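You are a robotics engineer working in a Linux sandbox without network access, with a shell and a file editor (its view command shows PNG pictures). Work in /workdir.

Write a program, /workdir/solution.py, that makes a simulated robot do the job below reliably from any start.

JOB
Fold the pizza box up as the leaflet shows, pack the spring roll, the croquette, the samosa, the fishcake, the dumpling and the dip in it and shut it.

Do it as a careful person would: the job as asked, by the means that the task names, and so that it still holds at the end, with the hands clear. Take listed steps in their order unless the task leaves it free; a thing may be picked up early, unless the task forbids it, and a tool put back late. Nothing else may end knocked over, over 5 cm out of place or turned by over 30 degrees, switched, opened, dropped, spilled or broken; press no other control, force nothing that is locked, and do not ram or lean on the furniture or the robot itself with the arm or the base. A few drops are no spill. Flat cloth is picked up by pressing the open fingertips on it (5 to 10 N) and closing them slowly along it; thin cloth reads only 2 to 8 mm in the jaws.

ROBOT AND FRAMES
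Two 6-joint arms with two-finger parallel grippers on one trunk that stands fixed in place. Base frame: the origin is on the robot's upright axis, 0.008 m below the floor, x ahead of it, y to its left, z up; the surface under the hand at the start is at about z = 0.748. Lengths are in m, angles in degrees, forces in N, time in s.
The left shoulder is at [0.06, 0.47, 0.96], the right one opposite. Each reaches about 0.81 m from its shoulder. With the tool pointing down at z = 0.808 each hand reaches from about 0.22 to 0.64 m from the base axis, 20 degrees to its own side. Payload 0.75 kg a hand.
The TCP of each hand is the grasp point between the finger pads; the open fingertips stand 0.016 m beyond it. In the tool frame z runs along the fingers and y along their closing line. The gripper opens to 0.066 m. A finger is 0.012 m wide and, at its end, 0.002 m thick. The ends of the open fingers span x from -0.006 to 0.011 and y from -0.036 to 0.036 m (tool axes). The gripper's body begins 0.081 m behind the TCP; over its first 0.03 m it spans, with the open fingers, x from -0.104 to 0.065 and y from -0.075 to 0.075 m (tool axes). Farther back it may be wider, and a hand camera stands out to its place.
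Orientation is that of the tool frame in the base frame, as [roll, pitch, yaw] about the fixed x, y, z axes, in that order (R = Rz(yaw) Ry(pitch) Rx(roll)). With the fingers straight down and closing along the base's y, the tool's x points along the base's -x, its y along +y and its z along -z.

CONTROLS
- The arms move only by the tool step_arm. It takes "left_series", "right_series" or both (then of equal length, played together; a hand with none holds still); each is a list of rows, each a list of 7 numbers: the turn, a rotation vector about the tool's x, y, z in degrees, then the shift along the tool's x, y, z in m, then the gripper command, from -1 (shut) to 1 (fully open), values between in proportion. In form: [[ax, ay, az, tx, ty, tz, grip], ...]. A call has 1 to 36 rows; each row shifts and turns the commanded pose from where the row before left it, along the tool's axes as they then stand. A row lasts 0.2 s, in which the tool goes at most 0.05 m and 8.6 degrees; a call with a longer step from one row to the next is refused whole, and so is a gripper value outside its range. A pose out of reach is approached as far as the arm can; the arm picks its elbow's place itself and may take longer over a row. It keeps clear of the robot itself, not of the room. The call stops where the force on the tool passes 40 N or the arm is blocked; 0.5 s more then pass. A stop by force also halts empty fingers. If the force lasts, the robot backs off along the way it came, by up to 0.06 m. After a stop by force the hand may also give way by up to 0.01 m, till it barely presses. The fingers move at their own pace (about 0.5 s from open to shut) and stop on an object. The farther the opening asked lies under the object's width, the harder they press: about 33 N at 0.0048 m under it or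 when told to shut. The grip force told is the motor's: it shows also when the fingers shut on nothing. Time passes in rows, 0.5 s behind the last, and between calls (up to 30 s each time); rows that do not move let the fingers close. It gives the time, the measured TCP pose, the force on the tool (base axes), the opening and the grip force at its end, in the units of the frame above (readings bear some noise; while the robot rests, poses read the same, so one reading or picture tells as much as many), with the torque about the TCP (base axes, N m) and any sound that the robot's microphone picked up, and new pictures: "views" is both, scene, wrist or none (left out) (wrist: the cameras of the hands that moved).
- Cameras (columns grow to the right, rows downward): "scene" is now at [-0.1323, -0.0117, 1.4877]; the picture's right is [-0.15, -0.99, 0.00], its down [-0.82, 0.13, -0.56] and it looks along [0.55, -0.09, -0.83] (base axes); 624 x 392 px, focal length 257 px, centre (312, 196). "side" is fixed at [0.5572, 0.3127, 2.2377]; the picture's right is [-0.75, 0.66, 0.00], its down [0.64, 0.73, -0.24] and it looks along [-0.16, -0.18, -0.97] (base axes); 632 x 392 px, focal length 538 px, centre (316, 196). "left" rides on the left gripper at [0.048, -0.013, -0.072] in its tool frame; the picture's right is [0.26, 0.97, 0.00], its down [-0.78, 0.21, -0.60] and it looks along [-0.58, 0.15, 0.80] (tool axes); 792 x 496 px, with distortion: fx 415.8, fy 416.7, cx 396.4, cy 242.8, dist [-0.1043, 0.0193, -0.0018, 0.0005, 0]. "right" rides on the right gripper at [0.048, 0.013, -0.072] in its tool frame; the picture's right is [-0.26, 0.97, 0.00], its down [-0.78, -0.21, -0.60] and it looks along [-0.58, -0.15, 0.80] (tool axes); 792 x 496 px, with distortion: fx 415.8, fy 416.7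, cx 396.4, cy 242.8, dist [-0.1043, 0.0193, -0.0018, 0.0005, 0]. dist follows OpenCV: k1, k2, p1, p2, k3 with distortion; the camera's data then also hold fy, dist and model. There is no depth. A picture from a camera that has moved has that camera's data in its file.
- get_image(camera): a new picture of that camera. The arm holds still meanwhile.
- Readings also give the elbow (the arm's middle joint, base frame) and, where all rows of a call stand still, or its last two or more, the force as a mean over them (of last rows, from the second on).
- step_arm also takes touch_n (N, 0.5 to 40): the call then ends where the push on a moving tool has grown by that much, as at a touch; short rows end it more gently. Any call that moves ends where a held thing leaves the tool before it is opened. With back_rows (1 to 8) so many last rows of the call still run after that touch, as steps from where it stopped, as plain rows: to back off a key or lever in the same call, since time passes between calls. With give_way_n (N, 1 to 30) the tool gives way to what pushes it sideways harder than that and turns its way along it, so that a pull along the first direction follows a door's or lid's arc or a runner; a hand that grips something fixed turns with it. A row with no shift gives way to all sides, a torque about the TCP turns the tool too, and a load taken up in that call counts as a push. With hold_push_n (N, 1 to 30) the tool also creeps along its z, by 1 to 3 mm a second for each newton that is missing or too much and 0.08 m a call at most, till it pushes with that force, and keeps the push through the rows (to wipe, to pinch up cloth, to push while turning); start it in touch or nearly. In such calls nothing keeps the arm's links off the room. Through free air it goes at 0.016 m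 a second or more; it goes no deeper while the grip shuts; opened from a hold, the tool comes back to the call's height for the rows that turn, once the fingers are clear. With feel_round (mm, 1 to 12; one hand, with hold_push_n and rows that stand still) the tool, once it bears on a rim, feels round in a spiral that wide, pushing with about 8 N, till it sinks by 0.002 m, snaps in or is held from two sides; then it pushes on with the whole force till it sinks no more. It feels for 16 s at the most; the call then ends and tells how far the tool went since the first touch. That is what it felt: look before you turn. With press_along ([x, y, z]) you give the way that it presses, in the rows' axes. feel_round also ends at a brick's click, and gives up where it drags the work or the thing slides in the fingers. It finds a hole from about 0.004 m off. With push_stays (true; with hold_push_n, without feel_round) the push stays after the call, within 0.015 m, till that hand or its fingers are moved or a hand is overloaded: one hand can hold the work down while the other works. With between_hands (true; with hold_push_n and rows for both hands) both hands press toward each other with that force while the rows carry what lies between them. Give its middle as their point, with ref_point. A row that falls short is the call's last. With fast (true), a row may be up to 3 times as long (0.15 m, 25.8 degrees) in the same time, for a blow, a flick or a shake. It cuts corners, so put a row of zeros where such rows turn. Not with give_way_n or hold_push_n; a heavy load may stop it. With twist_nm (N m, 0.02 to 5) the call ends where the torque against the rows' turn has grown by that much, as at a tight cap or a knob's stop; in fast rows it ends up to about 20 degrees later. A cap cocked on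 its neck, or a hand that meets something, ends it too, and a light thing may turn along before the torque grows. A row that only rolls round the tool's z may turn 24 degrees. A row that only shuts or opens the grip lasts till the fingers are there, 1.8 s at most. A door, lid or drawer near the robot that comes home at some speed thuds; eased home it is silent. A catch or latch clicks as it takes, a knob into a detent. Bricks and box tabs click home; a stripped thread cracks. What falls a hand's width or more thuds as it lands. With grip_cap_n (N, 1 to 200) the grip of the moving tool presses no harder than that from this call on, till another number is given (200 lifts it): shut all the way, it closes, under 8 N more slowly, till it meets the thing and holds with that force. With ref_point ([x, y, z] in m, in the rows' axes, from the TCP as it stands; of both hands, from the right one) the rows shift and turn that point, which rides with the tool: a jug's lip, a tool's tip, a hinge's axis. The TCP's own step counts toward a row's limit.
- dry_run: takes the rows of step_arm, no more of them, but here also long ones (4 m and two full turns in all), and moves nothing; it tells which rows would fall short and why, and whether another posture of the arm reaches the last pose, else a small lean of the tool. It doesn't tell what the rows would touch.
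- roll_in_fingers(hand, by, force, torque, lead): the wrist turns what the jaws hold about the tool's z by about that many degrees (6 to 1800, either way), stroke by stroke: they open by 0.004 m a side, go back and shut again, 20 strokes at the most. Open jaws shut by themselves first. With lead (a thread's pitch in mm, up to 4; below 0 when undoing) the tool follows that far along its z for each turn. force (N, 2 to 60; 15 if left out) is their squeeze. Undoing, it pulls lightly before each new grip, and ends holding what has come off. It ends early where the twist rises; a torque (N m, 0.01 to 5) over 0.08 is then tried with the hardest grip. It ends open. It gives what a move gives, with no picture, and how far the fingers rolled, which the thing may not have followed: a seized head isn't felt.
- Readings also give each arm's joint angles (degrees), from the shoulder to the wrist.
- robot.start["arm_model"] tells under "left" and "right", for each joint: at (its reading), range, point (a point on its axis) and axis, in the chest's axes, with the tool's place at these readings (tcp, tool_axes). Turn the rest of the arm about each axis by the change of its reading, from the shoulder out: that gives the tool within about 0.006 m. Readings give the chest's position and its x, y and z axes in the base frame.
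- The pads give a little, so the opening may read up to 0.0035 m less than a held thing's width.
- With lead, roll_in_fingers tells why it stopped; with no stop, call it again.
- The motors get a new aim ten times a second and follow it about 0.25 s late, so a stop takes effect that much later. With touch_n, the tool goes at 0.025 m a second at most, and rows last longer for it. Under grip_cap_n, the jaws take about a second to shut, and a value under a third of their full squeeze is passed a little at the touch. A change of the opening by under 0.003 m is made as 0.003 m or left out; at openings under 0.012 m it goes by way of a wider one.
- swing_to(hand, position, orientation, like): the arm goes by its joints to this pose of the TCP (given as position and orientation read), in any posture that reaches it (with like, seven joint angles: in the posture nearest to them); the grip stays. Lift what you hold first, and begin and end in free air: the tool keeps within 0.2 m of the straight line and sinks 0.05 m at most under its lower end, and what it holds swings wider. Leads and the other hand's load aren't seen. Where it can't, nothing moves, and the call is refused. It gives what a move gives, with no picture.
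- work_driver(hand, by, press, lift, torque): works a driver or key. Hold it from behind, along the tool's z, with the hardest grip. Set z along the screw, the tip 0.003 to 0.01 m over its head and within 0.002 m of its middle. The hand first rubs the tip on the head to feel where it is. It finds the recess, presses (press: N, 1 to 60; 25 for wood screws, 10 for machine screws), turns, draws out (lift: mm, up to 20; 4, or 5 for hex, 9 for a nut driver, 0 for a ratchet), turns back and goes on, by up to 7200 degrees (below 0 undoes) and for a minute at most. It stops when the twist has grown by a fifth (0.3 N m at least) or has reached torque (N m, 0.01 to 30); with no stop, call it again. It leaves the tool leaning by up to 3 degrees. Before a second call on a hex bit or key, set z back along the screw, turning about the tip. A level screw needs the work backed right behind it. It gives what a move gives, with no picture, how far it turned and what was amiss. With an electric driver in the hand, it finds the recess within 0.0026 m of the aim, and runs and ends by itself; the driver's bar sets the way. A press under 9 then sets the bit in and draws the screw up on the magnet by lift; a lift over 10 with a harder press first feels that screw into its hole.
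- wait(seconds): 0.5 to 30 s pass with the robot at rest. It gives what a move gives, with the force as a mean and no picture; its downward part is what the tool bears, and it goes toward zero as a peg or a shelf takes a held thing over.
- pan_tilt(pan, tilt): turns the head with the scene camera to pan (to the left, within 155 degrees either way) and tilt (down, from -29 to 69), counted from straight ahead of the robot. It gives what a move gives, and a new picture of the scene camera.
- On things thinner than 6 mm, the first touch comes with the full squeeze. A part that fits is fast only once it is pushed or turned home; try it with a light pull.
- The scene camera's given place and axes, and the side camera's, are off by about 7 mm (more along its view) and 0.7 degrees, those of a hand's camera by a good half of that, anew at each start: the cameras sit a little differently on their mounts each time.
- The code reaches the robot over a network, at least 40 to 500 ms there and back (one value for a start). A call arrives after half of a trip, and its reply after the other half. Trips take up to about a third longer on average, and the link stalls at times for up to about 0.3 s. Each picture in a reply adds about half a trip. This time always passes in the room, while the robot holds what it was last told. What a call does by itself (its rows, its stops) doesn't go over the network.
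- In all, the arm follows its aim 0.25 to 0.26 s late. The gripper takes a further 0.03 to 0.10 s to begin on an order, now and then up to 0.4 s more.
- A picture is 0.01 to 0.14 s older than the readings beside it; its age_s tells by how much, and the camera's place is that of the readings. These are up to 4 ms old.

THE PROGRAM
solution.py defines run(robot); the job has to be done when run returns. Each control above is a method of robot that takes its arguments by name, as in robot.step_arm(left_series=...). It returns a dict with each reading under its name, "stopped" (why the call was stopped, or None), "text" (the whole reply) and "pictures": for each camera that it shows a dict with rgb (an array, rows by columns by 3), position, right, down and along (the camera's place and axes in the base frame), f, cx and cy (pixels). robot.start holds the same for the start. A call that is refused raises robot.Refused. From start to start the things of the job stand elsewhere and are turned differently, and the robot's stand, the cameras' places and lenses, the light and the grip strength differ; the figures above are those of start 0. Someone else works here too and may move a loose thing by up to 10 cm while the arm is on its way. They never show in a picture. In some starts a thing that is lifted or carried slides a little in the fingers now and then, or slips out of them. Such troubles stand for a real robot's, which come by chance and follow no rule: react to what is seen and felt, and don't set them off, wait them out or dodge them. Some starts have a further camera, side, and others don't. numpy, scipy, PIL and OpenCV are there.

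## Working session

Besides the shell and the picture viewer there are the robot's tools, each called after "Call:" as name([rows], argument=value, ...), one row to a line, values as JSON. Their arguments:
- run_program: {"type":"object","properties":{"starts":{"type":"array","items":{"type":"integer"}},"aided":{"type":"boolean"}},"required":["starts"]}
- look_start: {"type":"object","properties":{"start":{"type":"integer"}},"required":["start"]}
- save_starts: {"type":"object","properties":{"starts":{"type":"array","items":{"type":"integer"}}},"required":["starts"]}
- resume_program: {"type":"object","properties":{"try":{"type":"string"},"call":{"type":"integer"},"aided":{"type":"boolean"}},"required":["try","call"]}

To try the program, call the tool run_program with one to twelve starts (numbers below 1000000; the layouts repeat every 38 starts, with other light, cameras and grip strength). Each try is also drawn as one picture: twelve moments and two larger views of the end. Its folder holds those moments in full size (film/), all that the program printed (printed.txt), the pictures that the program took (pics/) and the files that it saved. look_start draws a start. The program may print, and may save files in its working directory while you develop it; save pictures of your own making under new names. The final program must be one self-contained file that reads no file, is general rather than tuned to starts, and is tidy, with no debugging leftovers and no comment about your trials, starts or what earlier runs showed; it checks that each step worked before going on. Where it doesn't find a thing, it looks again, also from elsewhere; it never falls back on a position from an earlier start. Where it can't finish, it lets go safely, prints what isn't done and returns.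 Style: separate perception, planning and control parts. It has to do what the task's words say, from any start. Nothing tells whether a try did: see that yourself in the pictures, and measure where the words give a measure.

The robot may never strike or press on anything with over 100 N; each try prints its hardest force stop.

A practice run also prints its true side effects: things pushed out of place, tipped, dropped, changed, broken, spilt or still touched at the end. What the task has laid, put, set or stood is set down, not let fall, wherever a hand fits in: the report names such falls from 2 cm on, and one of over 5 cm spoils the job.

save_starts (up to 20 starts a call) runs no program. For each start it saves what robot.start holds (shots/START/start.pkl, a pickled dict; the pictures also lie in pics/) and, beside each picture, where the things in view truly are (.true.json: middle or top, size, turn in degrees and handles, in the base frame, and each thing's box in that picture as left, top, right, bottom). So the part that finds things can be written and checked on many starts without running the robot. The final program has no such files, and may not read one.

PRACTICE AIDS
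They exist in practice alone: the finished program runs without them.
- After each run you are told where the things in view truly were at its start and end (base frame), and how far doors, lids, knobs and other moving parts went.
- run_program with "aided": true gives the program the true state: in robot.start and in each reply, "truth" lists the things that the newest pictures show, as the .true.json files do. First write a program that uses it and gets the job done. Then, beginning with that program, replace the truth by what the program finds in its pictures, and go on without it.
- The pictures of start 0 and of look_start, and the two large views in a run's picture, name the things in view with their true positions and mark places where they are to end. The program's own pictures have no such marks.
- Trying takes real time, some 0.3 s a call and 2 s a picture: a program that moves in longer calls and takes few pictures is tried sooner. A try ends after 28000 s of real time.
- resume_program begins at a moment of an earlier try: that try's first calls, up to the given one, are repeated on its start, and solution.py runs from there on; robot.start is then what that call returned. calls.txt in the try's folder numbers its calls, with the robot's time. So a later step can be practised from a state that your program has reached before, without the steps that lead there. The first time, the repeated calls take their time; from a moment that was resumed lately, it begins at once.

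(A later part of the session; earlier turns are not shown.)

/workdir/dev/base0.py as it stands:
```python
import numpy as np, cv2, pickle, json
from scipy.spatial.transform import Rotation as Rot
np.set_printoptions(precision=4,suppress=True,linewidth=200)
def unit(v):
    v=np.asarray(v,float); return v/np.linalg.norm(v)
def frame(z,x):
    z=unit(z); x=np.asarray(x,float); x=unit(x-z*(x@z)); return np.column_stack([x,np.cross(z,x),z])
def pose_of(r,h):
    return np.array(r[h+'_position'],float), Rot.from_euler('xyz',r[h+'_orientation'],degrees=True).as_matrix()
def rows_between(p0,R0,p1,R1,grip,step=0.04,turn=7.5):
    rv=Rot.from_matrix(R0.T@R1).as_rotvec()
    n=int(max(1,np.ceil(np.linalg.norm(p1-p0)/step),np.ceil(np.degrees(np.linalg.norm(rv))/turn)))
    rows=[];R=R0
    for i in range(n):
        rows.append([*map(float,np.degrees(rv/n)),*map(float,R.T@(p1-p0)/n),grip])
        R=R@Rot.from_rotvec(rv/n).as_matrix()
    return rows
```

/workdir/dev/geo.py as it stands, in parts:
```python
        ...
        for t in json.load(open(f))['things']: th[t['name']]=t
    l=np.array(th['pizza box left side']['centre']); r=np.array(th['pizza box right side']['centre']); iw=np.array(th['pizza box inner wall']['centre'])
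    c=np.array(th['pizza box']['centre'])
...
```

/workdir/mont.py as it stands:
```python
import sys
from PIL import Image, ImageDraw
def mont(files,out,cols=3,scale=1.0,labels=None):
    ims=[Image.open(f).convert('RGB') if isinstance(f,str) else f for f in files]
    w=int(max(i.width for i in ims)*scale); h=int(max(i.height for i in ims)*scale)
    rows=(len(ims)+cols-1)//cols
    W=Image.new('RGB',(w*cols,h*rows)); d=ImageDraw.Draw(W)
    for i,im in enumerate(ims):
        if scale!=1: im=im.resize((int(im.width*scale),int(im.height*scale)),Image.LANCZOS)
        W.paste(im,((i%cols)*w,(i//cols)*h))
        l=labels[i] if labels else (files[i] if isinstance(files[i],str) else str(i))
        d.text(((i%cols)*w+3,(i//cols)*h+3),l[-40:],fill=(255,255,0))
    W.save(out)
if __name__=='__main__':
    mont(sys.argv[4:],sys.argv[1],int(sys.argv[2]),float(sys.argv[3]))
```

```bash
cd /workdir; python3 - <<'E'
s=open('dev/geo.py').read()
s=s.replace("    l=np.array(th['pizza box left side']","    if not all('pizza box '+k in th for k in('left side','right side','inner wall')): continue\n    l=np.array(th['pizza box left side']")
open('dev/geo.py','w').write(s)
E
python3 dev/geo.py; python3 -c "import mujoco; print(mujoco.__version__)"
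```

```text
('pizza box', 'centre') [0. 0. 0.] [0. 0. 0.]
('spring roll', 'b') [ 0.0002 -0.118   0.017   4.      0.085   0.027   0.024 ] [0.0005 0.0004 0.     0.     0.     0.     0.    ]
('pizza box inside', 'top') [0.     0.0017 0.0015] [0.0004 0.0005 0.0005]
('croquette', 'b') [ 0.0401 -0.05    0.0179 -5.      0.056   0.029   0.026 ] [0.0005 0.0004 0.0003 0.     0.     0.     0.    ]
('samosa', 'b') [-0.0457 -0.0354  0.0155 10.      0.052   0.051   0.02  ] [0.0004 0.0004 0.0005 0.     0.     0.     0.    ]
('fishcake', 'b') [0.045 0.03  0.014 0.    0.048 0.047 0.018] [0.0005 0.0004 0.     0.     0.     0.     0.    ]
('dumpling', 'b') [-0.0398  0.045   0.018  -8.      0.044   0.044   0.026 ] [0.0006 0.0004 0.     0.     0.     0.     0.    ]
('dip', 'b') [ 0.      0.115   0.0206 15.      0.044   0.044   0.031 ] [0.0007 0.0003 0.0005 0.     0.     0.     0.    ]
('pizza box front wall', 'centre') [ 0.     -0.1323  0.    ] [0.0003 0.0004 0.    ]
('pizza box front wall', 'pivot') [ 0.     -0.1067  0.    ] [0.0004 0.0004 0.    ]
('pizza box wall top', 'centre') [ 0.0001 -0.1611  0.    ] [0.0004 0.0003 0.    ]
('pizza box wall top', 'pivot') [ 0.     -0.1578  0.    ] [0.0004 0.0004 0.    ]
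('pizza box inner wall', 'centre') [-0.     -0.1895  0.    ] [0.0002 0.0004 0.    ]
('pizza box inner wall', 'pivot') [-0.0001 -0.1644  0.    ] [0.0004 0.0004 0.    ]
('pizza box inner wall', 'h') [-0.     -0.2067  0.    ] [0.0004 0.0004 0.    ]
('pizza box left front ear', 'centre') [-0.1269 -0.1325  0.    ] [0.0003 0.0004 0.    ]
('pizza box left front ear', 'pivot') [-0.1277 -0.1032  0.    ] [0.0003 0.0005 0.    ]
('pizza box left front ear', 'h') [-0.1167 -0.1552  0.    ] [0.0004 0.0004 0.    ]
('pizza box right front ear', 'centre') [ 0.127  -0.1326  0.    ] [0.0004 0.0004 0.    ]
('pizza box right front ear', 'pivot') [ 0.1277 -0.1033  0.    ] [0.0004 0.0003 0.    ]
('pizza box right front ear', 'h') [ 0.1227 -0.1553  0.    ] [0.0004 0.0004 0.    ]
('pizza box left side', 'centre') [-0.1272 -0.      0.    ] [0.0003 0.0003 0.    ]
('pizza box left side', 'pivot') [-0.1015 -0.0001  0.    ] [0.0003 0.0003 0.    ]
('pizza box right side', 'centre') [ 0.1272 -0.      0.    ] [0.0003 0.0003 0.    ]
('pizza box right side', 'pivot') [ 0.1015 -0.0001  0.    ] [0.0005 0.0004 0.    ]
('chopping board', 'b') [0.   0.   0.   0.   0.19 0.31 0.01] [0. 0. 0. 0. 0. 0. 0.]
('pizza box back wall', 'centre') [0.0003 0.132  0.    ] [0.0004 0.0003 0.    ]
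('pizza box back wall', 'pivot') [-0.      0.1066  0.    ] [0.0005 0.0003 0.    ]
('pizza box left back ear', 'centre') [-0.1268  0.1315  0.    ] [0.0005 0.0003 0.    ]
('pizza box left back ear', 'pivot') [-0.1273  0.1029  0.    ] [0.0006 0.0003 0.    ]
('pizza box left back ear', 'h') [-0.1166  0.1537  0.    ] [0.0007 0.0007 0.    ]
left
[[ 0.06    0.47   -0.0481  0.      0.      0.    ]
 [ 0.06    0.47   -0.      0.      0.      0.    ]
 [ 0.06    0.47   -0.      0.      0.      0.    ]
 [ 0.1195  0.47    0.3     0.      0.      0.    ]
 [ 0.1195  0.47    0.5     0.0001  0.      0.    ]
 [ 0.1195  0.47    0.6     0.      0.      0.    ]
 [ 0.1195  0.47    0.7047  0.0001  0.      0.    ]
 [ 0.1195  0.47    0.7997  0.0001  0.      0.0001]
 [ 0.      0.     -1.      0.      0.      0.    ]
 [ 0.      1.      0.      0.0001  0.      0.    ]
 [ 0.      0.      0.      0.      0.      0.    ]
 [ 0.      1.     -0.      0.0001  0.      0.    ]
 [ 0.      0.     -1.      0.0001  0.      0.    ]
 [ 0.      1.      0.      0.0001  0.      0.    ]
 [ 0.      0.     -1.      0.0001  0.0001  0.    ]
 [ 1.     -0.0008  0.0008  0.      0.0001  0.0001]
 [ 0.0008  1.      0.      0.0001  0.      0.0001]
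 [-0.0008 -0.      1.      0.0001  0.0001  0.    ]]
[  0.0492  -0.0118  -0.0729   0.2559   0.9667   0.0003  -0.7758   0.2055  -0.5965  -0.5768   0.1524   0.8026 415.8    416.7    396.4    242.8     -0.1043   0.0193  -0.0018   0.0005   0.    ]
[0.0002 0.0001 0.0002 0.001  0.0003 0.001  0.0007 0.0011 0.0009 0.0009 0.001  0.0007 0.     0.     0.     0.     0.     0.     0.     0.     0.    ]
right
[[ 0.06   -0.47   -0.0481  0.      0.      0.    ]
 [ 0.06   -0.47   -0.      0.      0.      0.    ]
 [ 0.06   -0.47   -0.      0.      0.      0.    ]
 [ 0.1195 -0.47    0.3     0.      0.      0.    ]
 [ 0.1196 -0.47    0.5     0.0001  0.      0.0001]
 [ 0.1195 -0.47    0.6     0.0001  0.      0.0001]
 [ 0.1195 -0.47    0.7047  0.0001  0.      0.0001]
 [ 0.1195 -0.47    0.7997  0.0001  0.      0.0001]
 [ 0.      0.      1.      0.      0.      0.    ]
 [ 0.      1.      0.      0.0001  0.      0.    ]
 [ 0.      0.      0.      0.      0.      0.    ]
 [ 0.      1.     -0.      0.0001  0.      0.    ]
 [-0.      0.      1.      0.0001  0.      0.    ]
 [ 0.      1.     -0.      0.0001  0.      0.    ]
 [-0.     -0.      1.      0.0001  0.0001  0.    ]
 [ 1.      0.0008  0.0008  0.      0.0001  0.0001]
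 [-0.0008  1.     -0.      0.0001  0.      0.0001]
 [-0.0008  0.      1.      0.0001  0.0001  0.    ]]
[  0.0475   0.0132  -0.0735  -0.2562   0.9666   0.0002  -0.7758  -0.2055  -0.5966  -0.5766  -0.153    0.8025 415.8    416.7    396.4    242.8     -0.1043   0.0193  -0.0018   0.0005   0.    ]
[0.0003 0.0002 0.0004 0.0009 0.0003 0.0009 0.0008 0.001  0.001  0.001  0.0008 0.0007 0.     0.     0.     0.     0.     0.     0.     0.     0.    ]
3.10.0
```

```bash
cd /workdir/dev && cat >> base0.py <<'E'
SHOULDER={'left':np.array([0.06,0.47,0.96]),'right':np.array([0.06,-0.47,0.96])}
SIGN={'left':np.array([-1,1,1,-1,1,-1.]),'right':np.ones(6)}
def Rz(a): c,s=np.cos(a),np.sin(a); return np.array([[c,-s,0],[s,c,0],[0,0,1.]])
def Ry(a): c,s=np.cos(a),np.sin(a); return np.array([[c,0,s],[0,1.,0],[-s,0,c]])
def Rx(a): c,s=np.cos(a),np.sin(a); return np.array([[1.,0,0],[0,c,-s],[0,s,c]])
def joints_of(r,h): return np.radians(np.delete(r[h+'_joint angles'],2))*SIGN[h]
def fk(h,q):
    A=Rz(q[0]); e=SHOULDER[h]+A@Ry(q[1])@[0.0595,0,0.3]; B=A@Ry(q[1]+q[2]); w=e+B@[0,0,0.3]
    R=B@Rz(q[3])@Ry(q[4])@Rz(q[5]); return w+R[:,2]*0.1997,R
def ik(h,p,R):
    w=p-R[:,2]*0.1997-SHOULDER[h]; q1=np.arctan2(w[1],w[0]); r=np.hypot(w[0],w[1]); d=np.linalg.norm(w)
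    a=np.hypot(0.0595,0.3); off=np.arctan2(0.0595,0.3); c=(d*d-a*a-0.09)/(2*a*0.3)
    if abs(c)>1: return None
    e=np.arccos(c); q2=np.arctan2(r,w[2])-np.arctan2(0.3*np.sin(e),a+0.3*np.cos(e))-off; q3=e+off
    M=(Rz(q1)@Ry(q2+q3)).T@R
    return np.array([q1,q2,q3,np.arctan2(M[1,2],M[0,2]),np.arccos(np.clip(M[2,2],-1,1)),np.arctan2(M[2,1],-M[2,0])])
class Log:
    def __init__(s,robot): s.robot=robot; s.log=[]; s.start=robot.start; s.Refused=robot.Refused; s.last=robot.start; s.add('start',{},robot.start)
    def add(s,n,k,r):
        s.log.append((n,k,{a:(b if a!='pictures' else {c:{x:y for x,y in p.items() if x!='rgb'} for c,p in b.items()}) for a,b in r.items()}))
    def save(s): pickle.dump(s.log,open('log.pkl','wb'))
    def __getattr__(s,n):
        def f(**k):
            r=getattr(s.robot,n)(**k); s.add(n,k,r)
            if 'left_position' in r: s.last=r
            return r
        return f
def run(robot):
    L=Log(robot)
    try: main(L)
    finally: L.save()
E
cat > e2.py <<'E'
def main(robot):
    r=robot.start
    cmd={h:pose_of(r,h) for h in('left','right')}
    def go(h,p,R,grip=1,views='none'):
        p=np.array(p,float)
        q=ik(h,p,R); assert q is not None,(h,p)
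        rows=rows_between(*cmd[h],p,R,grip)+[[0]*6+[grip]]*2
        r=robot.step_arm(**{h+'_series':rows},views=views)
        cmd[h]=(p,R)
        pm,Rm=pose_of(r,h)
        print(len(robot.log)-1,h,'goal',p,'err',pm-p,'fk',fk(h,joints_of(r,h))[0]-pm,'q err',np.degrees(joints_of(r,h)-q).round(1),r[h+'_wrist_force'],r['stopped'])
        return r
    D=frame([0,0,-1],[-1,0,0])
    rng=np.random.default_rng(0)
    go('right',[0.3,-0.4,1.05],D)
    for p,z,yaw in [([0.33,0.1,1.0],[-0.3,0,-1],0),([0.33,0.3,1.0],[-0.3,0,-1],0),([0.33,0.4,0.9],[-0.3,0,-1],0),([0.33,0.25,0.9],[-0.3,0,-1],0),([0.33,0.1,0.9],[-0.3,0,-1],0),([0.33,0.0,0.9],[-0.3,0,-1],0),
                    ([0.42,0.02,0.85],[-0.2,-0.2,-1],0),([0.42,0.15,0.85],[-0.3,0,-1],0),([0.42,0.28,0.85],[-0.3,0,-1],0),([0.44,0.42,0.85],[-0.3,0,-1],0),
                    ([0.40,0.3,0.88],[0,0,-1],60),([0.40,0.2,0.88],[0,0,-1],-60),([0.40,0.15,0.85],[0,0,-1],-110),([0.42,0.15,0.85],[0,0,-1],-170),([0.40,0.1,0.85],[0,-0.7,-1],-90),([0.35,0.2,0.85],[0.6,0,-1],0),([0.36,0.2,0.95],[0,0,-1],0)]:
        go('left',p,frame(z,Rz(np.radians(yaw))@[-1,0,0]),views='wrist')
    for i in range(4):
        go('left',[0.36,0.2,0.951+0.001*i],D)
    for i in range(4):
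        go('left',[0.36,0.2+0.002*(i+1),0.954],D)
    go('left',[0.3,0.45,1.05],D)
    for p,z,yaw in [([0.33,0.0,1.0],[-0.2,0.3,-1],0),([0.36,0.0,0.9],[0,0.3,-1],40),([0.40,0.0,0.85],[0,0.3,-1],90),([0.40,0.05,0.85],[0,0.8,-1],90),([0.42,0.05,0.85],[0.2,0.5,-1],150),([0.33,0.1,0.85],[0.3,0.8,-1],20),([0.33,-0.05,0.85],[0,0,-1],60)]:
        go('right',p,frame(z,Rz(np.radians(yaw))@[-1,0,0]),views='wrist')
    print(robot.get_image(camera='side').keys())
E
cat base0.py e2.py > ../solution.py
```

```text
(no output)
```

Call:
run_program(starts=[8,3,21], aided=true)

```text
start 8: the program ran to its end; ended at 75 s after 35 calls; force stops 0; side effects: none; picture: runs/004_start8/film.png
truly, at the start (base frame, m): pizza box middle [0.416, 0.12, 0.745], turned -4.0 degrees; spring roll middle [0.392, -0.221, 0.765], turned -85.0 degrees; pizza box inside top [0.416, 0.122, 0.746], turned -4.0 degrees; croquette middle [0.461, -0.26, 0.766], turned -94.0 degrees; samosa middle [0.474, -0.174, 0.763], turned -79.0 degrees; fishcake middle [0.541, -0.264, 0.762], turned -89.0 degrees; dumpling middle [0.554, -0.179, 0.766], turned -97.0 degrees; dip middle [0.625, -0.218, 0.769], turned -74.0 degrees; pizza box left front ear middle [0.28, -0.002, 0.745], turned to -0.0 degrees (shut 90.0, open 0.0); pizza box left side middle [0.289, 0.13, 0.745], turned to 0.0 degrees (shut 90.0, open 0.0); pizza box front wall middle [0.406, -0.012, 0.745], turned to -0.0 degrees (shut 90.0, open 0.0); chopping board middle [0.51, -0.219, 0.748], turned -89.0 degrees; pizza box wall top middle [0.404, -0.04, 0.745], turned to -0.0 degrees (shut 90.0, open 0.0); pizza box inner wall middle [0.402, -0.069, 0.745], turned to 0.0 degrees (shut 90.0, open 0.0);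 pizza box left back ear middle [0.3, 0.261, 0.745], turned to 0.0 degrees (shut 90.0, open 0.0); pizza box right front ear middle [0.533, -0.022, 0.745], turned to -0.0 degrees (shut 90.0, open 0.0)
truly, at the end (base frame, m): pizza box middle [0.416, 0.12, 0.745], turned -4.0 degrees; spring roll middle [0.392, -0.221, 0.765], turned -85.0 degrees; pizza box inside top [0.416, 0.122, 0.746], turned -4.0 degrees; croquette middle [0.461, -0.26, 0.766], turned -94.0 degrees; samosa middle [0.474, -0.174, 0.763], turned -79.0 degrees; fishcake middle [0.541, -0.264, 0.762], turned -89.0 degrees; dumpling middle [0.554, -0.179, 0.766], turned -97.0 degrees; dip middle [0.625, -0.218, 0.769], turned -74.0 degrees; pizza box inner wall middle [0.402, -0.069, 0.745], turned to 0.0 degrees (shut 90.0, open 0.0); pizza box wall top middle [0.404, -0.04, 0.745], turned to -0.0 degrees (shut 90.0, open 0.0); pizza box left front ear middle [0.28, -0.002, 0.745], turned to -0.0 degrees (shut 90.0, open 0.0); pizza box front wall middle [0.406, -0.012, 0.745], turned to -0.0 degrees (shut 90.0, open 0.0); pizza box left side middle [0.289, 0.13, 0.745], turned to 0.0 degrees (shut 90.0, open 0.0); pizza box right front ear middle [0.533, -0.022, 0.745], turned to -0.0 degrees (shut 90.0, open 0.0); chopping board middle [0.51, -0.219, 0.748], turned -89.0 degrees; pizza box right side middle [0.543, 0.111, 0.745], turned to 0.0 degrees (shut 90.0, open 0.0)
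truly, parts that move: pizza box left front ear turns from 90 (shut) to 0 (open) degrees: -0 at the start, -0 to -0 on the way, -0 at the end; pizza box left side turns from 90 (shut) to 0 (open) degrees: 0 at the start, 0 to 0 on the way, 0 at the end; pizza box front wall turns from 90 (shut) to 0 (open) degrees: -0 at the start, -0 to -0 on the way, -0 at the end; pizza box wall top turns from 90 (shut) to 0 (open) degrees: -0 at the start, -0 to -0 on the way, -0 at the end; pizza box inner wall turns from 90 (shut) to 0 (open) degrees: 0 at the start, 0 to 0 on the way, 0 at the end; pizza box left back ear turns from 90 (shut) to 0 (open) degrees: 0 at the start, 0 to 0 on the way, 0 at the end; pizza box right front ear turns from 90 (shut) to 0 (open) degrees: -0 at the start, -0 to -0 on the way, -0 at the end; pizza box back wall turns from 90 (shut) to 0 (open) degrees: -0 at the start, -0 to -0 on the way, -0 at the end
7, 3.7, -1.6] None
19 left goal [0.36  0.2   0.951] err [-0.0051 -0.0006  0.    ] fk [-0.0002 -0.0003  0.0001] q err [-0.4 -0.7  0.9 -0.4 -0.3 -0.1] [-5.4, 3.6, -1.3] None
20 left goal [0.36  0.2   0.952] err [-0.005  -0.0008  0.    ] fk [-0.0003 -0.0001  0.0001] q err [-0.4 -0.6  0.8 -0.4 -0.2 -0.1] [-4.8, 4.6, -1.3] None
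21 left goal [0.36  0.2   0.953] err [-0.0043 -0.0005  0.    ] fk [-0.0003 -0.0001  0.0001] q err [-0.3 -0.5  0.7 -0.4 -0.2 -0. ] [-3.2, 2.3, -1.0] None
22 left goal [0.36  0.2   0.954] err [-0.0037  0.0001 -0.0006] fk [-0.0003 -0.0003  0.0002] q err [-0.2 -0.5  0.8 -0.4 -0.3  0.1] [-4.2, 3.0, -0.1] None
23 left goal [0.36  0.202 0.954] err [-0.003  -0.0014 -0.0005] fk [-0.0005 -0.0003  0.0001] q err [-0.3 -0.2  0.4 -0.4 -0.2 -0. ] [-1.7, 0.8, -0.3] None
24 left goal [0.36  0.204 0.954] err [-0.0019 -0.0023 -0.0005] fk [-0.0002  0.0002  0.0001] q err [-0.2 -0.   0.1 -0.4 -0.1  0.1] [2.6, -3.4, 0.7] None
25 left goal [0.36  0.206 0.954] err [-0.0013 -0.0034 -0.0008] fk [-0.0001 -0.0004  0.0004] q err [-0.4  0.2 -0.2 -0.4 -0.1  0. ] [3.3, -4.1, 0.9] None
26 left goal [0.36  0.208 0.954] err [-0.0013 -0.003  -0.003 ] fk [-0.0005 -0.0006  0.0001] q err [-0.4  0.5 -0.1 -0.4 -0.2  0. ] [4.9, -5.3, -0.7] None
27 left goal [0.3  0.45 1.05] err [-0.0003 -0.0042  0.0009] fk [-0.0002 -0.0001 -0.0004] q err [-0.   0.  -0.1 -1.2  0.2  0.1] [4.1, -0.4, 1.6] None
28 right goal [0.33 0.   1.  ] err [-0.0002 -0.0005 -0.0004] fk [-0.0001  0.     -0.0002] q err [ 0.2  0.1 -0.2 -0.7  0.3  0.1] [-6.2, -8.5, -2.8] None
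29 right goal [0.36 0.   0.9 ] err [0.0051 0.001  0.0071] fk [-0.0001 -0.0007  0.0003] q err [-0.3  0.  -1.5 -0.5  1.2  0.8] [0.4, 2.1, 2.4] None
30 right goal [0.4  0.   0.85] err [-0.0019 -0.0011 -0.0008] fk [-0.0005 -0.0003 -0.0001] q err [ 0.2 -0.   0.1 -0.4  0.6  0.7] [-6.1, -6.4, 1.0] None
31 right goal [0.4  0.05 0.85] err [0.0015 0.0019 0.0045] fk [ 0.0003 -0.0005 -0.0007] q err [ 0.   0.1 -1.  -0.9  0.7  0.6] [1.1, 1.7, 2.7] None
32 right goal [0.42 0.05 0.85] err [ 0.0019 -0.0034 -0.0012] fk [ 0.0003  0.0002 -0.    ] q err [-0.3  0.1 -0.1 -0.4  0.5  0.2] [-4.2, -6.2, 0.2] None
33 right goal [0.33 0.1  0.85] err [ 0.0024 -0.0024 -0.0133] fk [-0.0003  0.0002  0.0005] q err [-0.2  1.4 -0.7 -0.7  0.6  0. ] [4.9, 6.5, -3.2] None
34 right goal [ 0.33 -0.05  0.85] err [-0.0028 -0.002  -0.0084] fk [-0.0002 -0.     -0.0002] q err [ 0.2  0.9  0.2 -0.2  0.1  0.5] [2.4, 1.9, -2.8] None
dict_keys(['stopped', 'text', 'taken', 'truth', 'pictures'])

start 3: the program ran to its end; ended at 84 s after 35 calls; force stops 0; side effects: none; picture: runs/004_start3/film.png
truly, at the start (base frame, m): pizza box middle [0.425, 0.165, 0.739], turned 2.0 degrees; spring roll middle [0.651, -0.311, 0.76], turned 77.0 degrees; pizza box inside top [0.425, 0.166, 0.741], turned 2.0 degrees; croquette middle [0.597, -0.253, 0.761], turned 68.0 degrees; samosa middle [0.558, -0.331, 0.758], turned 83.0 degrees; fishcake middle [0.523, -0.225, 0.757], turned 73.0 degrees; dumpling middle [0.483, -0.301, 0.761], turned 65.0 degrees; dip middle [0.428, -0.242, 0.763], turned 88.0 degrees; pizza box left front ear middle [0.302, 0.029, 0.739], turned to -0.0 degrees (shut 90.0, open 0.0); pizza box front wall middle [0.429, 0.032, 0.739], turned to -0.0 degrees (shut 90.0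, open 0.0); pizza box wall top middle [0.43, 0.004, 0.739], turned to -0.0 degrees (shut 90.0, open 0.0); pizza box inner wall middle [0.43, -0.025, 0.739], turned to 0.0 degrees (shut 90.0, open 0.0); pizza box left side middle [0.298, 0.161, 0.739], turned to 0.0 degrees (shut 90.0, open 0.0); pizza box right front ear middle [0.556, 0.036, 0.739], turned to -0.0 degrees (shut 90.0, open 0.0); chopping board middle [0.538, -0.276, 0.743], turned 73.0 degrees; pizza box right side middle [0.552, 0.168, 0.739], turned to 0.0 degrees (shut 90.0, open 0.0)
truly, at the end (base frame, m): pizza box middle [0.425, 0.165, 0.739], turned 2.0 degrees; spring roll middle [0.651, -0.311, 0.76], turned 77.0 degrees; pizza box inside top [0.425, 0.166, 0.741], turned 2.0 degrees; croquette middle [0.597, -0.253, 0.761], turned 68.0 degrees; samosa middle [0.558, -0.331, 0.758], turned 83.0 degrees; fishcake middle [0.523, -0.225, 0.757], turned 73.0 degrees; dumpling middle [0.483, -0.301, 0.761], turned 65.0 degrees; dip middle [0.428, -0.242, 0.763], turned 88.0 degrees; pizza box left front ear middle [0.302, 0.029, 0.739], turned to -0.0 degrees (shut 90.0, open 0.0); pizza box inner wall middle [0.43, -0.025, 0.739], turned to 0.0 degrees (shut 90.0, open 0.0); pizza box wall top middle [0.43, 0.004, 0.739], turned to -0.0 degrees (shut 90.0, open 0.0); pizza box front wall middle [0.429, 0.032, 0.739], turned to -0.0 degrees (shut 90.0, open 0.0); pizza box left side middle [0.298, 0.161, 0.739], turned to 0.0 degrees (shut 90.0, open 0.0); pizza box right front ear middle [0.556, 0.036, 0.739], turned to -0.0 degrees (shut 90.0, open 0.0); pizza box left lid wing middle [0.3, 0.424, 0.739], turned to 0.0 degrees (shut 90.0, open 0.0); chopping board middle [0.538, -0.276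, 0.743], turned 73.0 degrees
truly, parts that move: pizza box left front ear turns from 90 (shut) to 0 (open) degrees: -0 at the start, -0 to -0 on the way, -0 at the end; pizza box front wall turns from 90 (shut) to 0 (open) degrees: -0 at the start, -0 to -0 on the way, -0 at the end; pizza box wall top turns from 90 (shut) to 0 (open) degrees: -0 at the start, -0 to -0 on the way, -0 at the end; pizza box inner wall turns from 90 (shut) to 0 (open) degrees: 0 at the start, 0 to 0 on the way, 0 at the end; pizza box left side turns from 90 (shut) to 0 (open) degrees: 0 at the start, 0 to 0 on the way, 0 at the end; pizza box right front ear turns from 90 (shut) to 0 (open) degrees: -0 at the start, -0 to -0 on the way, -0 at the end; pizza box right side turns from 90 (shut) to 0 (open) degrees: 0 at the start, 0 to 0 on the way, 0 at the end; pizza box left back ear turns from 90 (shut) to 0 (open) degrees: 0 at the start, 0 to 0 on the way, 0 at the end
9, 3.3, -0.5] None
19 left goal [0.36  0.2   0.951] err [-0.0033 -0.0002  0.0017] fk [-0.0001  0.0004 -0.0003] q err [-0.3 -0.6  0.5 -0.   0.1 -0. ] [-4.6, 3.4, -1.4] None
20 left goal [0.36  0.2   0.952] err [-0.0033 -0.0002  0.0007] fk [-0.0001  0.0004 -0.0003] q err [-0.3 -0.5  0.6 -0.  -0.1 -0. ] [-4.6, 4.4, -1.1] None
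21 left goal [0.36  0.2   0.953] err [-0.0035  0.0001  0.0001] fk [-0.0001  0.0002 -0.0002] q err [-0.3 -0.4  0.6 -0.  -0.1  0.1] [-4.5, 4.4, -1.6] None
22 left goal [0.36  0.2   0.954] err [-0.0037  0.0002 -0.001 ] fk [-0.      0.0002  0.0004] q err [-0.3 -0.4  0.7 -0.  -0.1  0.1] [-3.0, 2.4, -1.9] None
23 left goal [0.36  0.202 0.954] err [-0.0027 -0.0011 -0.0009] fk [-0.0001  0.0005  0.0003] q err [-0.3 -0.1  0.3 -0.   0.  -0. ] [-1.7, 2.2, -1.5] None
24 left goal [0.36  0.204 0.954] err [-0.0021 -0.002  -0.0008] fk [-0.0002 -0.      0.0002] q err [-0.4  0.1 -0.  -0.   0.1 -0. ] [0.3, -1.2, -0.9] None
25 left goal [0.36  0.206 0.954] err [-0.0014 -0.003  -0.0008] fk [0.     0.     0.0002] q err [-0.5  0.3 -0.3 -0.   0.2 -0.1] [4.1, -3.7, -0.1] None
26 left goal [0.36  0.208 0.954] err [-0.0004 -0.0033 -0.0017] fk [0.0002 0.0001 0.0001] q err [-0.4  0.6 -0.5 -0.   0.1 -0.1] [4.6, -4.3, 0.5] None
27 left goal [0.3  0.45 1.05] err [ 0.0006 -0.0005 -0.0021] fk [-0.0002 -0.0003  0.    ] q err [ 0.6  0.   0.4 -0.9 -0.5  0.8] [3.1, -1.0, 0.2] None
28 right goal [0.33 0.   1.  ] err [ 0.0009 -0.0025 -0.0032] fk [-0.0006  0.0002  0.0002] q err [ 0.1  0.1  0.2 -0.9  0.3 -0.1] [-5.6, -7.4, -3.0] None
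29 right goal [0.36 0.   0.9 ] err [ 0.0041 -0.0018  0.0022] fk [-0.0003 -0.     -0.0002] q err [-0.3 -0.1 -0.3 -0.5  0.3  0.4] [-0.3, -0.9, 1.7] None
30 right goal [0.4  0.   0.85] err [-0.0013 -0.0017 -0.0021] fk [ 0.0005 -0.0003  0.0002] q err [ 0.1  0.1  0.1 -0.6  0.4  0.3] [-6.4, -6.2, 0.9] None
31 right goal [0.4  0.05 0.85] err [0.     0.0012 0.0019] fk [ 0.0001 -0.0003 -0.0005] q err [ 0.2  0.1 -0.7 -1.4  0.5  1.2] [0.9, 1.3, 2.0] None
32 right goal [0.42 0.05 0.85] err [ 0.0027 -0.0041 -0.0038] fk [ 0.0003 -0.0006  0.0002] q err [-0.4  0.3 -0.1 -0.6  0.6  0.5] [-3.4, -2.9, 0.9] None
33 right goal [0.33 0.1  0.85] err [ 0.0037 -0.0039 -0.0162] fk [-0.0006  0.      0.0002] q err [-0.3  1.6 -0.5 -1.1  0.4  0.5] [3.8, 5.8, -3.3] None
34 right goal [ 0.33 -0.05  0.85] err [-0.0038 -0.0038 -0.0139] fk [ 0.     -0.0003  0.    ] q err [ 0.3  1.4  0.4 -0.6  0.1  0.7] [0.2, 0.4, -2.9] None
dict_keys(['stopped', 'text', 'taken', 'truth', 'pictures'])

start 21: the program ran to its end; ended at 73 s after 35 calls; force stops 0; side effects: none; picture: runs/004_start21/film.png
truly, at the start (base frame, m): pizza box middle [0.372, 0.108, 0.746], turned -10.0 degrees; spring roll middle [0.627, -0.19, 0.766], turned 120.0 degrees; pizza box inside top [0.372, 0.109, 0.747], turned -10.0 degrees; croquette middle [0.548, -0.184, 0.767], turned 111.0 degrees; samosa middle [0.574, -0.267, 0.765], turned 126.0 degrees; fishcake middle [0.475, -0.215, 0.763], turned 116.0 degrees; dumpling middle [0.499, -0.298, 0.767], turned 108.0 degrees; dip middle [0.419, -0.293, 0.77], turned 131.0 degrees; pizza box front wall middle [0.348, -0.022, 0.746], turned to -0.0 degrees (shut 90.0, open 0.0); pizza box wall top middle [0.343, -0.051, 0.746], turned to -0.0 degrees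 (shut 90.0, open 0.0); pizza box inner wall middle [0.338, -0.079, 0.746], turned to 0.0 degrees (shut 90.0, open 0.0); pizza box left side middle [0.247, 0.131, 0.746], turned to 0.0 degrees (shut 90.0, open 0.0); pizza box left front ear middle [0.223, 0.0, 0.746], turned to -0.0 degrees (shut 90.0, open 0.0); pizza box right side middle [0.497, 0.085, 0.746], turned to 0.0 degrees (shut 90.0, open 0.0); pizza box right front ear middle [0.473, -0.046, 0.746], turned to -0.0 degrees (shut 90.0, open 0.0); pizza box back wall middle [0.396, 0.238, 0.746], turned to -0.0 degrees (shut 90.0, open 0.0)
truly, at the end (base frame, m): pizza box middle [0.372, 0.108, 0.746], turned -10.0 degrees; spring roll middle [0.627, -0.19, 0.766], turned 120.0 degrees; pizza box inside top [0.372, 0.109, 0.747], turned -10.0 degrees; croquette middle [0.548, -0.184, 0.767], turned 111.0 degrees; samosa middle [0.574, -0.267, 0.765], turned 126.0 degrees; fishcake middle [0.475, -0.215, 0.763], turned 116.0 degrees; dumpling middle [0.499, -0.298, 0.767], turned 108.0 degrees; dip middle [0.419, -0.293, 0.77], turned 131.0 degrees; pizza box wall top middle [0.343, -0.051, 0.746], turned to -0.0 degrees (shut 90.0, open 0.0); pizza box inner wall middle [0.338, -0.079, 0.746], turned to 0.0 degrees (shut 90.0, open 0.0); pizza box front wall middle [0.348, -0.022, 0.746], turned to -0.0 degrees (shut 90.0, open 0.0); pizza box left front ear middle [0.223, 0.0, 0.746], turned to -0.0 degrees (shut 90.0, open 0.0); pizza box right front ear middle [0.473, -0.046, 0.746], turned to -0.0 degrees (shut 90.0, open 0.0); pizza box left side middle [0.247, 0.131, 0.746], turned to 0.0 degrees (shut 90.0, open 0.0); pizza box right side middle [0.497, 0.085, 0.746], turned to 0.0 degrees (shut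 90.0, open 0.0); chopping board middle [0.522, -0.242, 0.749], turned 116.0 degrees
truly, parts that move: pizza box front wall turns from 90 (shut) to 0 (open) degrees: -0 at the start, -0 to -0 on the way, -0 at the end; pizza box wall top turns from 90 (shut) to 0 (open) degrees: -0 at the start, -0 to -0 on the way, -0 at the end; pizza box inner wall turns from 90 (shut) to 0 (open) degrees: 0 at the start, 0 to 0 on the way, 0 at the end; pizza box left side turns from 90 (shut) to 0 (open) degrees: 0 at the start, 0 to 0 on the way, 0 at the end; pizza box left front ear turns from 90 (shut) to 0 (open) degrees: -0 at the start, -0 to -0 on the way, -0 at the end; pizza box right side turns from 90 (shut) to 0 (open) degrees: 0 at the start, 0 to 0 on the way, 0 at the end; pizza box right front ear turns from 90 (shut) to 0 (open) degrees: -0 at the start, -0 to -0 on the way, -0 at the end; pizza box back wall turns from 90 (shut) to 0 (open) degrees: -0 at the start, -0 to -0 on the way, -0 at the end
[-5.0, 3.4, -1.7] None
19 left goal [0.36  0.2   0.951] err [-0.0024  0.0005  0.0021] fk [-0.0001 -0.0002  0.0002] q err [-0.  -0.8  0.6 -0.4 -0.2  0.1] [-4.1, 3.4, -0.6] None
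20 left goal [0.36  0.2   0.952] err [-0.0026  0.0006  0.0022] fk [ 0.0001 -0.0002  0.0001] q err [-0.  -0.7  0.5 -0.4 -0.1  0.1] [-4.2, 1.9, -0.8] None
21 left goal [0.36  0.2   0.953] err [-0.0026  0.0006  0.0016] fk [ 0.0002 -0.0003  0.0002] q err [-0.  -0.6  0.5 -0.4 -0.2  0.1] [-4.2, 2.7, -1.3] None
22 left goal [0.36  0.2   0.954] err [-0.0026  0.0004  0.0007] fk [-0.0001  0.0001  0.0001] q err [-0.  -0.6  0.7 -0.4 -0.3  0.1] [-3.5, 2.2, -2.1] None
23 left goal [0.36  0.202 0.954] err [-0.0019 -0.0005  0.0006] fk [0.0002 0.     0.0002] q err [-0.  -0.3  0.3 -0.4 -0.2  0.1] [0.6, -0.9, -0.5] None
24 left goal [0.36  0.204 0.954] err [-0.0016 -0.0022  0.0006] fk [-0.0001 -0.0003  0.0002] q err [-0.2 -0.1 -0.  -0.4 -0.1 -0. ] [1.4, -2.6, 0.5] None
25 left goal [0.36  0.206 0.954] err [-0.0011 -0.0026 -0.0004] fk [ 0.0001 -0.0001  0.0002] q err [-0.2  0.1 -0.1 -0.5 -0.1  0. ] [3.3, -3.0, 1.6] None
26 left goal [0.36  0.208 0.954] err [-0.0007 -0.0026 -0.0015] fk [-0.0003 -0.0003 -0.0002] q err [-0.2  0.4 -0.2 -0.5 -0.1  0. ] [5.3, -3.7, -0.7] None
27 left goal [0.3  0.45 1.05] err [ 0.0025  0.0003 -0.0029] fk [0.0001 0.0003 0.0002] q err [ 1.2  0.4  0.2 -1.2 -0.7  1.2] [3.4, -0.8, 1.9] None
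28 right goal [0.33 0.   1.  ] err [ 0.0032 -0.0049 -0.0034] fk [-0.0003  0.0002 -0.    ] q err [-0.2 -0.   0.4 -1.1  0.3 -0.4] [-5.4, -8.9, -2.6] None
29 right goal [0.36 0.   0.9 ] err [ 0.0054 -0.0042  0.0017] fk [ 0.     -0.0002 -0.0001] q err [-0.5 -0.2 -0.1 -0.8  0.4  0.4] [0.6, 0.6, 1.3] None
30 right goal [0.4  0.   0.85] err [-0.003  -0.0013 -0.0024] fk [0.     0.0002 0.0007] q err [ 0.4  0.2 -0.2 -0.9  0.9  0.6] [-5.6, -7.3, 0.4] None
31 right goal [0.4  0.05 0.85] err [0.0004 0.0008 0.0013] fk [-0.0002 -0.0001 -0.    ] q err [ 0.2  0.1 -0.7 -1.5  0.5  0.8] [-1.4, -0.5, 1.9] None
32 right goal [0.42 0.05 0.85] err [ 0.0036 -0.0039 -0.0046] fk [ 0.0005 -0.0005  0.0005] q err [-0.4  0.3  0.1 -0.8  0.   0.4] [0.4, -0.7, 1.4] None
33 right goal [0.33 0.1  0.85] err [ 0.0048 -0.0048 -0.0173] fk [ 0.0004 -0.0003 -0.0002] q err [-0.5  1.8 -0.7 -1.4  0.7  0.1] [5.6, 7.1, -3.7] None
34 right goal [ 0.33 -0.05  0.85] err [-0.003  -0.0039 -0.0152] fk [-0.0001  0.0002  0.0005] q err [ 0.3  1.6  0.2 -0.7  0.1  0.6] [-0.8, 1.4, -2.7] None
dict_keys(['stopped', 'text', 'taken', 'truth', 'pictures'])
```

```bash
cd /workdir; ls runs; cat runs/*start8/printed.txt
```

```text
003_start0
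004_start21
004_start3
004_start8
1 right goal [ 0.3  -0.4   1.05] err [-0.0005  0.0007 -0.0006] fk [-0.0002  0.0002 -0.0001] q err [-0.2 -0.2  0.3  0.5 -0.3 -0.2] [4.0, 1.6, 1.9] None
2 left goal [0.33 0.1  1.  ] err [-0.0006  0.0017 -0.0046] fk [-0.0001 -0.0001  0.0005] q err [ 0.2 -0.3  1.3 -0.3 -0.8  0.1] [4.4, -4.9, 2.7] None
3 left goal [0.33 0.3  1.  ] err [ 0.0018 -0.0003 -0.0042] fk [ 0.0003  0.0002 -0.0001] q err [ 0.6  0.7  0.1 -0.8 -0.4  0.8] [5.5, -4.0, 0.6] None
4 left goal [0.33 0.4  0.9 ] err [ 0.0051 -0.0062  0.0007] fk [-0.0004  0.0001  0.0002] q err [-0.1  0.6 -1.  -1.3 -0.   0.4] [1.7, -0.6, 1.7] None
5 left goal [0.33 0.25 0.9 ] err [-0.0029  0.0007  0.0008] fk [-0.0001  0.0001  0.0002] q err [ 0.2 -0.6  0.7 -0.7 -0.1  0.7] [-4.5, 3.0, -1.0] None
6 left goal [0.33 0.1  0.9 ] err [-0.0022 -0.0024  0.0012] fk [0.0001 0.0004 0.    ] q err [-0.2 -0.1 -0.  -0.4  0.   0.1] [-5.2, 6.9, 0.4] None
7 left goal [0.33 0.   0.9 ] err [0.0022 0.     0.0007] fk [-0.      0.0002  0.0003] q err [ 0.2  0.4 -0.9 -0.1  0.5  0.4] [-7.4, 11.1, -1.5] None
8 left goal [0.42 0.02 0.85] err [ 0.0025 -0.0025  0.0038] fk [0.0001 0.0001 0.0003] q err [ 0.1  0.5 -1.8 -0.3  0.8 -0.5] [0.5, -1.6, 3.0] None
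9 left goal [0.42 0.15 0.85] err [-0.0004 -0.0029 -0.0068] fk [-0.0005 -0.0004 -0.0004] q err [-0.   1.5 -1.  -0.9  0.4 -0.1] [7.1, -5.1, -1.5] None
10 left goal [0.42 0.28 0.85] err [-0.0017 -0.0039 -0.0051] fk [-0.0005 -0.0003 -0.0002] q err [-0.1  1.1 -0.4 -1.1  0.3  0.2] [6.9, -3.6, -2.1] None
11 left goal [0.44 0.42 0.85] err [-0.0007 -0.0027 -0.0048] fk [-0.0004  0.0001 -0.0005] q err [ 0.2  1.  -0.3 -1.3  0.3  0.7] [7.2, -0.8, -2.2] None
12 left goal [0.4  0.3  0.88] err [ 0.001   0.0001 -0.0028] fk [-0.0002  0.0001 -0.0002] q err [ 0.6  0.6 -0.3 -1.1  0.   1.4] [5.2, -2.6, -1.9] None
13 left goal [0.4  0.2  0.88] err [-0.0018  0.0024  0.0008] fk [-0.0003  0.     -0.    ] q err [ 0.5 -0.5  0.6 -0.9  0.1  0.2] [-4.2, 5.1, -0.4] None
14 left goal [0.4  0.15 0.85] err [-0.0007  0.0036  0.0003] fk [-0.0002 -0.0001  0.0002] q err [ 0.5 -0.4  0.7 -0.6 -0.  -0. ] [-5.0, 4.8, 1.4] None
15 left goal [0.42 0.15 0.85] err [-0.0036 -0.0025  0.0018] fk [ 0.      0.0006 -0.0002] q err [-0.3 -0.2  0.  -0.5  0.5  0. ] [-5.8, 4.8, 0.3] None
16 left goal [0.4  0.1  0.85] err [-0.0006 -0.0013 -0.0058] fk [-0.0003 -0.0001 -0.0001] q err [ 0.   1.1 -0.7 -0.3  0.7  0.6] [5.1, -2.8, -2.7] None
17 left goal [0.35 0.2  0.85] err [-0.0017  0.0033 -0.0036] fk [-0.     -0.0004 -0.0001] q err [ 0.2  0.2  0.5 -0.1 -0.3  0.3] [1.5, 0.5, -2.5] None
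18 left goal [0.36 0.2  0.95] err [-0.0053 -0.0001  0.0001] fk [-0.0002 -0.0001  0.    ] q err [-0.4 -0.7  1.  -0.3 -0.3 -0.1] [-5.7, 3.7, -1.6] None
19 left goal [0.36  0.2   0.951] err [-0.0051 -0.0006  0.    ] fk [-0.0002 -0.0003  0.0001] q err [-0.4 -0.7  0.9 -0.4 -0.3 -0.1] [-5.4, 3.6, -1.3] None
20 left goal [0.36  0.2   0.952] err [-0.005  -0.0008  0.    ] fk [-0.0003 -0.0001  0.0001] q err [-0.4 -0.6  0.8 -0.4 -0.2 -0.1] [-4.8, 4.6, -1.3] None
21 left goal [0.36  0.2   0.953] err [-0.0043 -0.0005  0.    ] fk [-0.0003 -0.0001  0.0001] q err [-0.3 -0.5  0.7 -0.4 -0.2 -0. ] [-3.2, 2.3, -1.0] None
22 left goal [0.36  0.2   0.954] err [-0.0037  0.0001 -0.0006] fk [-0.0003 -0.0003  0.0002] q err [-0.2 -0.5  0.8 -0.4 -0.3  0.1] [-4.2, 3.0, -0.1] None
23 left goal [0.36  0.202 0.954] err [-0.003  -0.0014 -0.0005] fk [-0.0005 -0.0003  0.0001] q err [-0.3 -0.2  0.4 -0.4 -0.2 -0. ] [-1.7, 0.8, -0.3] None
24 left goal [0.36  0.204 0.954] err [-0.0019 -0.0023 -0.0005] fk [-0.0002  0.0002  0.0001] q err [-0.2 -0.   0.1 -0.4 -0.1  0.1] [2.6, -3.4, 0.7] None
25 left goal [0.36  0.206 0.954] err [-0.0013 -0.0034 -0.0008] fk [-0.0001 -0.0004  0.0004] q err [-0.4  0.2 -0.2 -0.4 -0.1  0. ] [3.3, -4.1, 0.9] None
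26 left goal [0.36  0.208 0.954] err [-0.0013 -0.003  -0.003 ] fk [-0.0005 -0.0006  0.0001] q err [-0.4  0.5 -0.1 -0.4 -0.2  0. ] [4.9, -5.3, -0.7] None
27 left goal [0.3  0.45 1.05] err [-0.0003 -0.0042  0.0009] fk [-0.0002 -0.0001 -0.0004] q err [-0.   0.  -0.1 -1.2  0.2  0.1] [4.1, -0.4, 1.6] None
28 right goal [0.33 0.   1.  ] err [-0.0002 -0.0005 -0.0004] fk [-0.0001  0.     -0.0002] q err [ 0.2  0.1 -0.2 -0.7  0.3  0.1] [-6.2, -8.5, -2.8] None
29 right goal [0.36 0.   0.9 ] err [0.0051 0.001  0.0071] fk [-0.0001 -0.0007  0.0003] q err [-0.3  0.  -1.5 -0.5  1.2  0.8] [0.4, 2.1, 2.4] None
30 right goal [0.4  0.   0.85] err [-0.0019 -0.0011 -0.0008] fk [-0.0005 -0.0003 -0.0001] q err [ 0.2 -0.   0.1 -0.4  0.6  0.7] [-6.1, -6.4, 1.0] None
31 right goal [0.4  0.05 0.85] err [0.0015 0.0019 0.0045] fk [ 0.0003 -0.0005 -0.0007] q err [ 0.   0.1 -1.  -0.9  0.7  0.6] [1.1, 1.7, 2.7] None
32 right goal [0.42 0.05 0.85] err [ 0.0019 -0.0034 -0.0012] fk [ 0.0003  0.0002 -0.    ] q err [-0.3  0.1 -0.1 -0.4  0.5  0.2] [-4.2, -6.2, 0.2] None
33 right goal [0.33 0.1  0.85] err [ 0.0024 -0.0024 -0.0133] fk [-0.0003  0.0002  0.0005] q err [-0.2  1.4 -0.7 -0.7  0.6  0. ] [4.9, 6.5, -3.2] None
34 right goal [ 0.33 -0.05  0.85] err [-0.0028 -0.002  -0.0084] fk [-0.0002 -0.     -0.0002] q err [ 0.2  0.9  0.2 -0.2  0.1  0.5] [2.4, 1.9, -2.8] None
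dict_keys(['stopped', 'text', 'taken', 'truth', 'pictures'])
```

```bash
cd /workdir; cat > dev/camlib.py <<'E'
import json,numpy as np,cv2
from PIL import Image
def load(path):
    c=json.load(open(path+'.json')); c['rgb']=np.array(Image.open(path+'.png').convert('RGB')); return c
def camR(c): return np.column_stack([c['right'],c['down'],c['along']])
def proj(c,P,R=None,t=None):
    R=camR(c) if R is None else R; t=np.array(c['position']) if t is None else t
    Q=(P-t)@R; z=np.maximum(Q[...,2],1e-4); x=Q[...,0]/z;y=Q[...,1]/z
    if 'dist' in c:
        k1,k2,p1,p2,k3=c['dist']; r2=np.minimum(x*x+y*y,9); g=1+k1*r2+k2*r2*r2
        x,y=x*g+2*p1*x*y+p2*(r2+2*x*x),y*g+p1*(r2+2*y*y)+2*p2*x*y
    return np.stack([c['f']*x+c['cx'],c.get('fy',c['f'])*y+c['cy']],-1)
def ortho(c,origin,yaw,xs,ys,R=None,t=None):
    X,Y=np.meshgrid(xs,ys,indexing='ij'); a=np.radians(yaw)
    P=np.stack([origin[0]+X*np.cos(a)-Y*np.sin(a),origin[1]+X*np.sin(a)+Y*np.cos(a),X*0+origin[2]],-1)
    uv=proj(c,P,R,t).astype(np.float32)
    return cv2.remap(c['rgb'],uv[...,0],uv[...,1],cv2.INTER_CUBIC)
E
cd dev; python3 - <<'E'
from camlib import *
import sys; sys.path.append('..')
from mont import mont
xs=np.arange(0.2,-0.2,-0.0008); ys=np.arange(0.45,-0.26,-0.0008)
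mont([Image.fromarray(np.clip(ortho(load(f'../runs/004_start8/pics/{i:03d}_left'),[0.416,0.12,0.746],-4.3,xs,ys)*1.6,0,255).astype(np.uint8)) for i in (2,3,4,5,6,7)],'/tmp/m.png',2,1)
E
```

```text
Traceback (most recent call last):
  File "<stdin>", line 5, in <module>
  File "/workdir/dev/camlib.py", line 4, in load
    c=json.load(open(path+'.json')); c['rgb']=np.array(Image.open(path+'.png').convert('RGB')); return c
                ~~~~^^^^^^^^^^^^^^
FileNotFoundError: [Errno 2] No such file or directory: '../runs/004_start8/pics/004_left.json'
```

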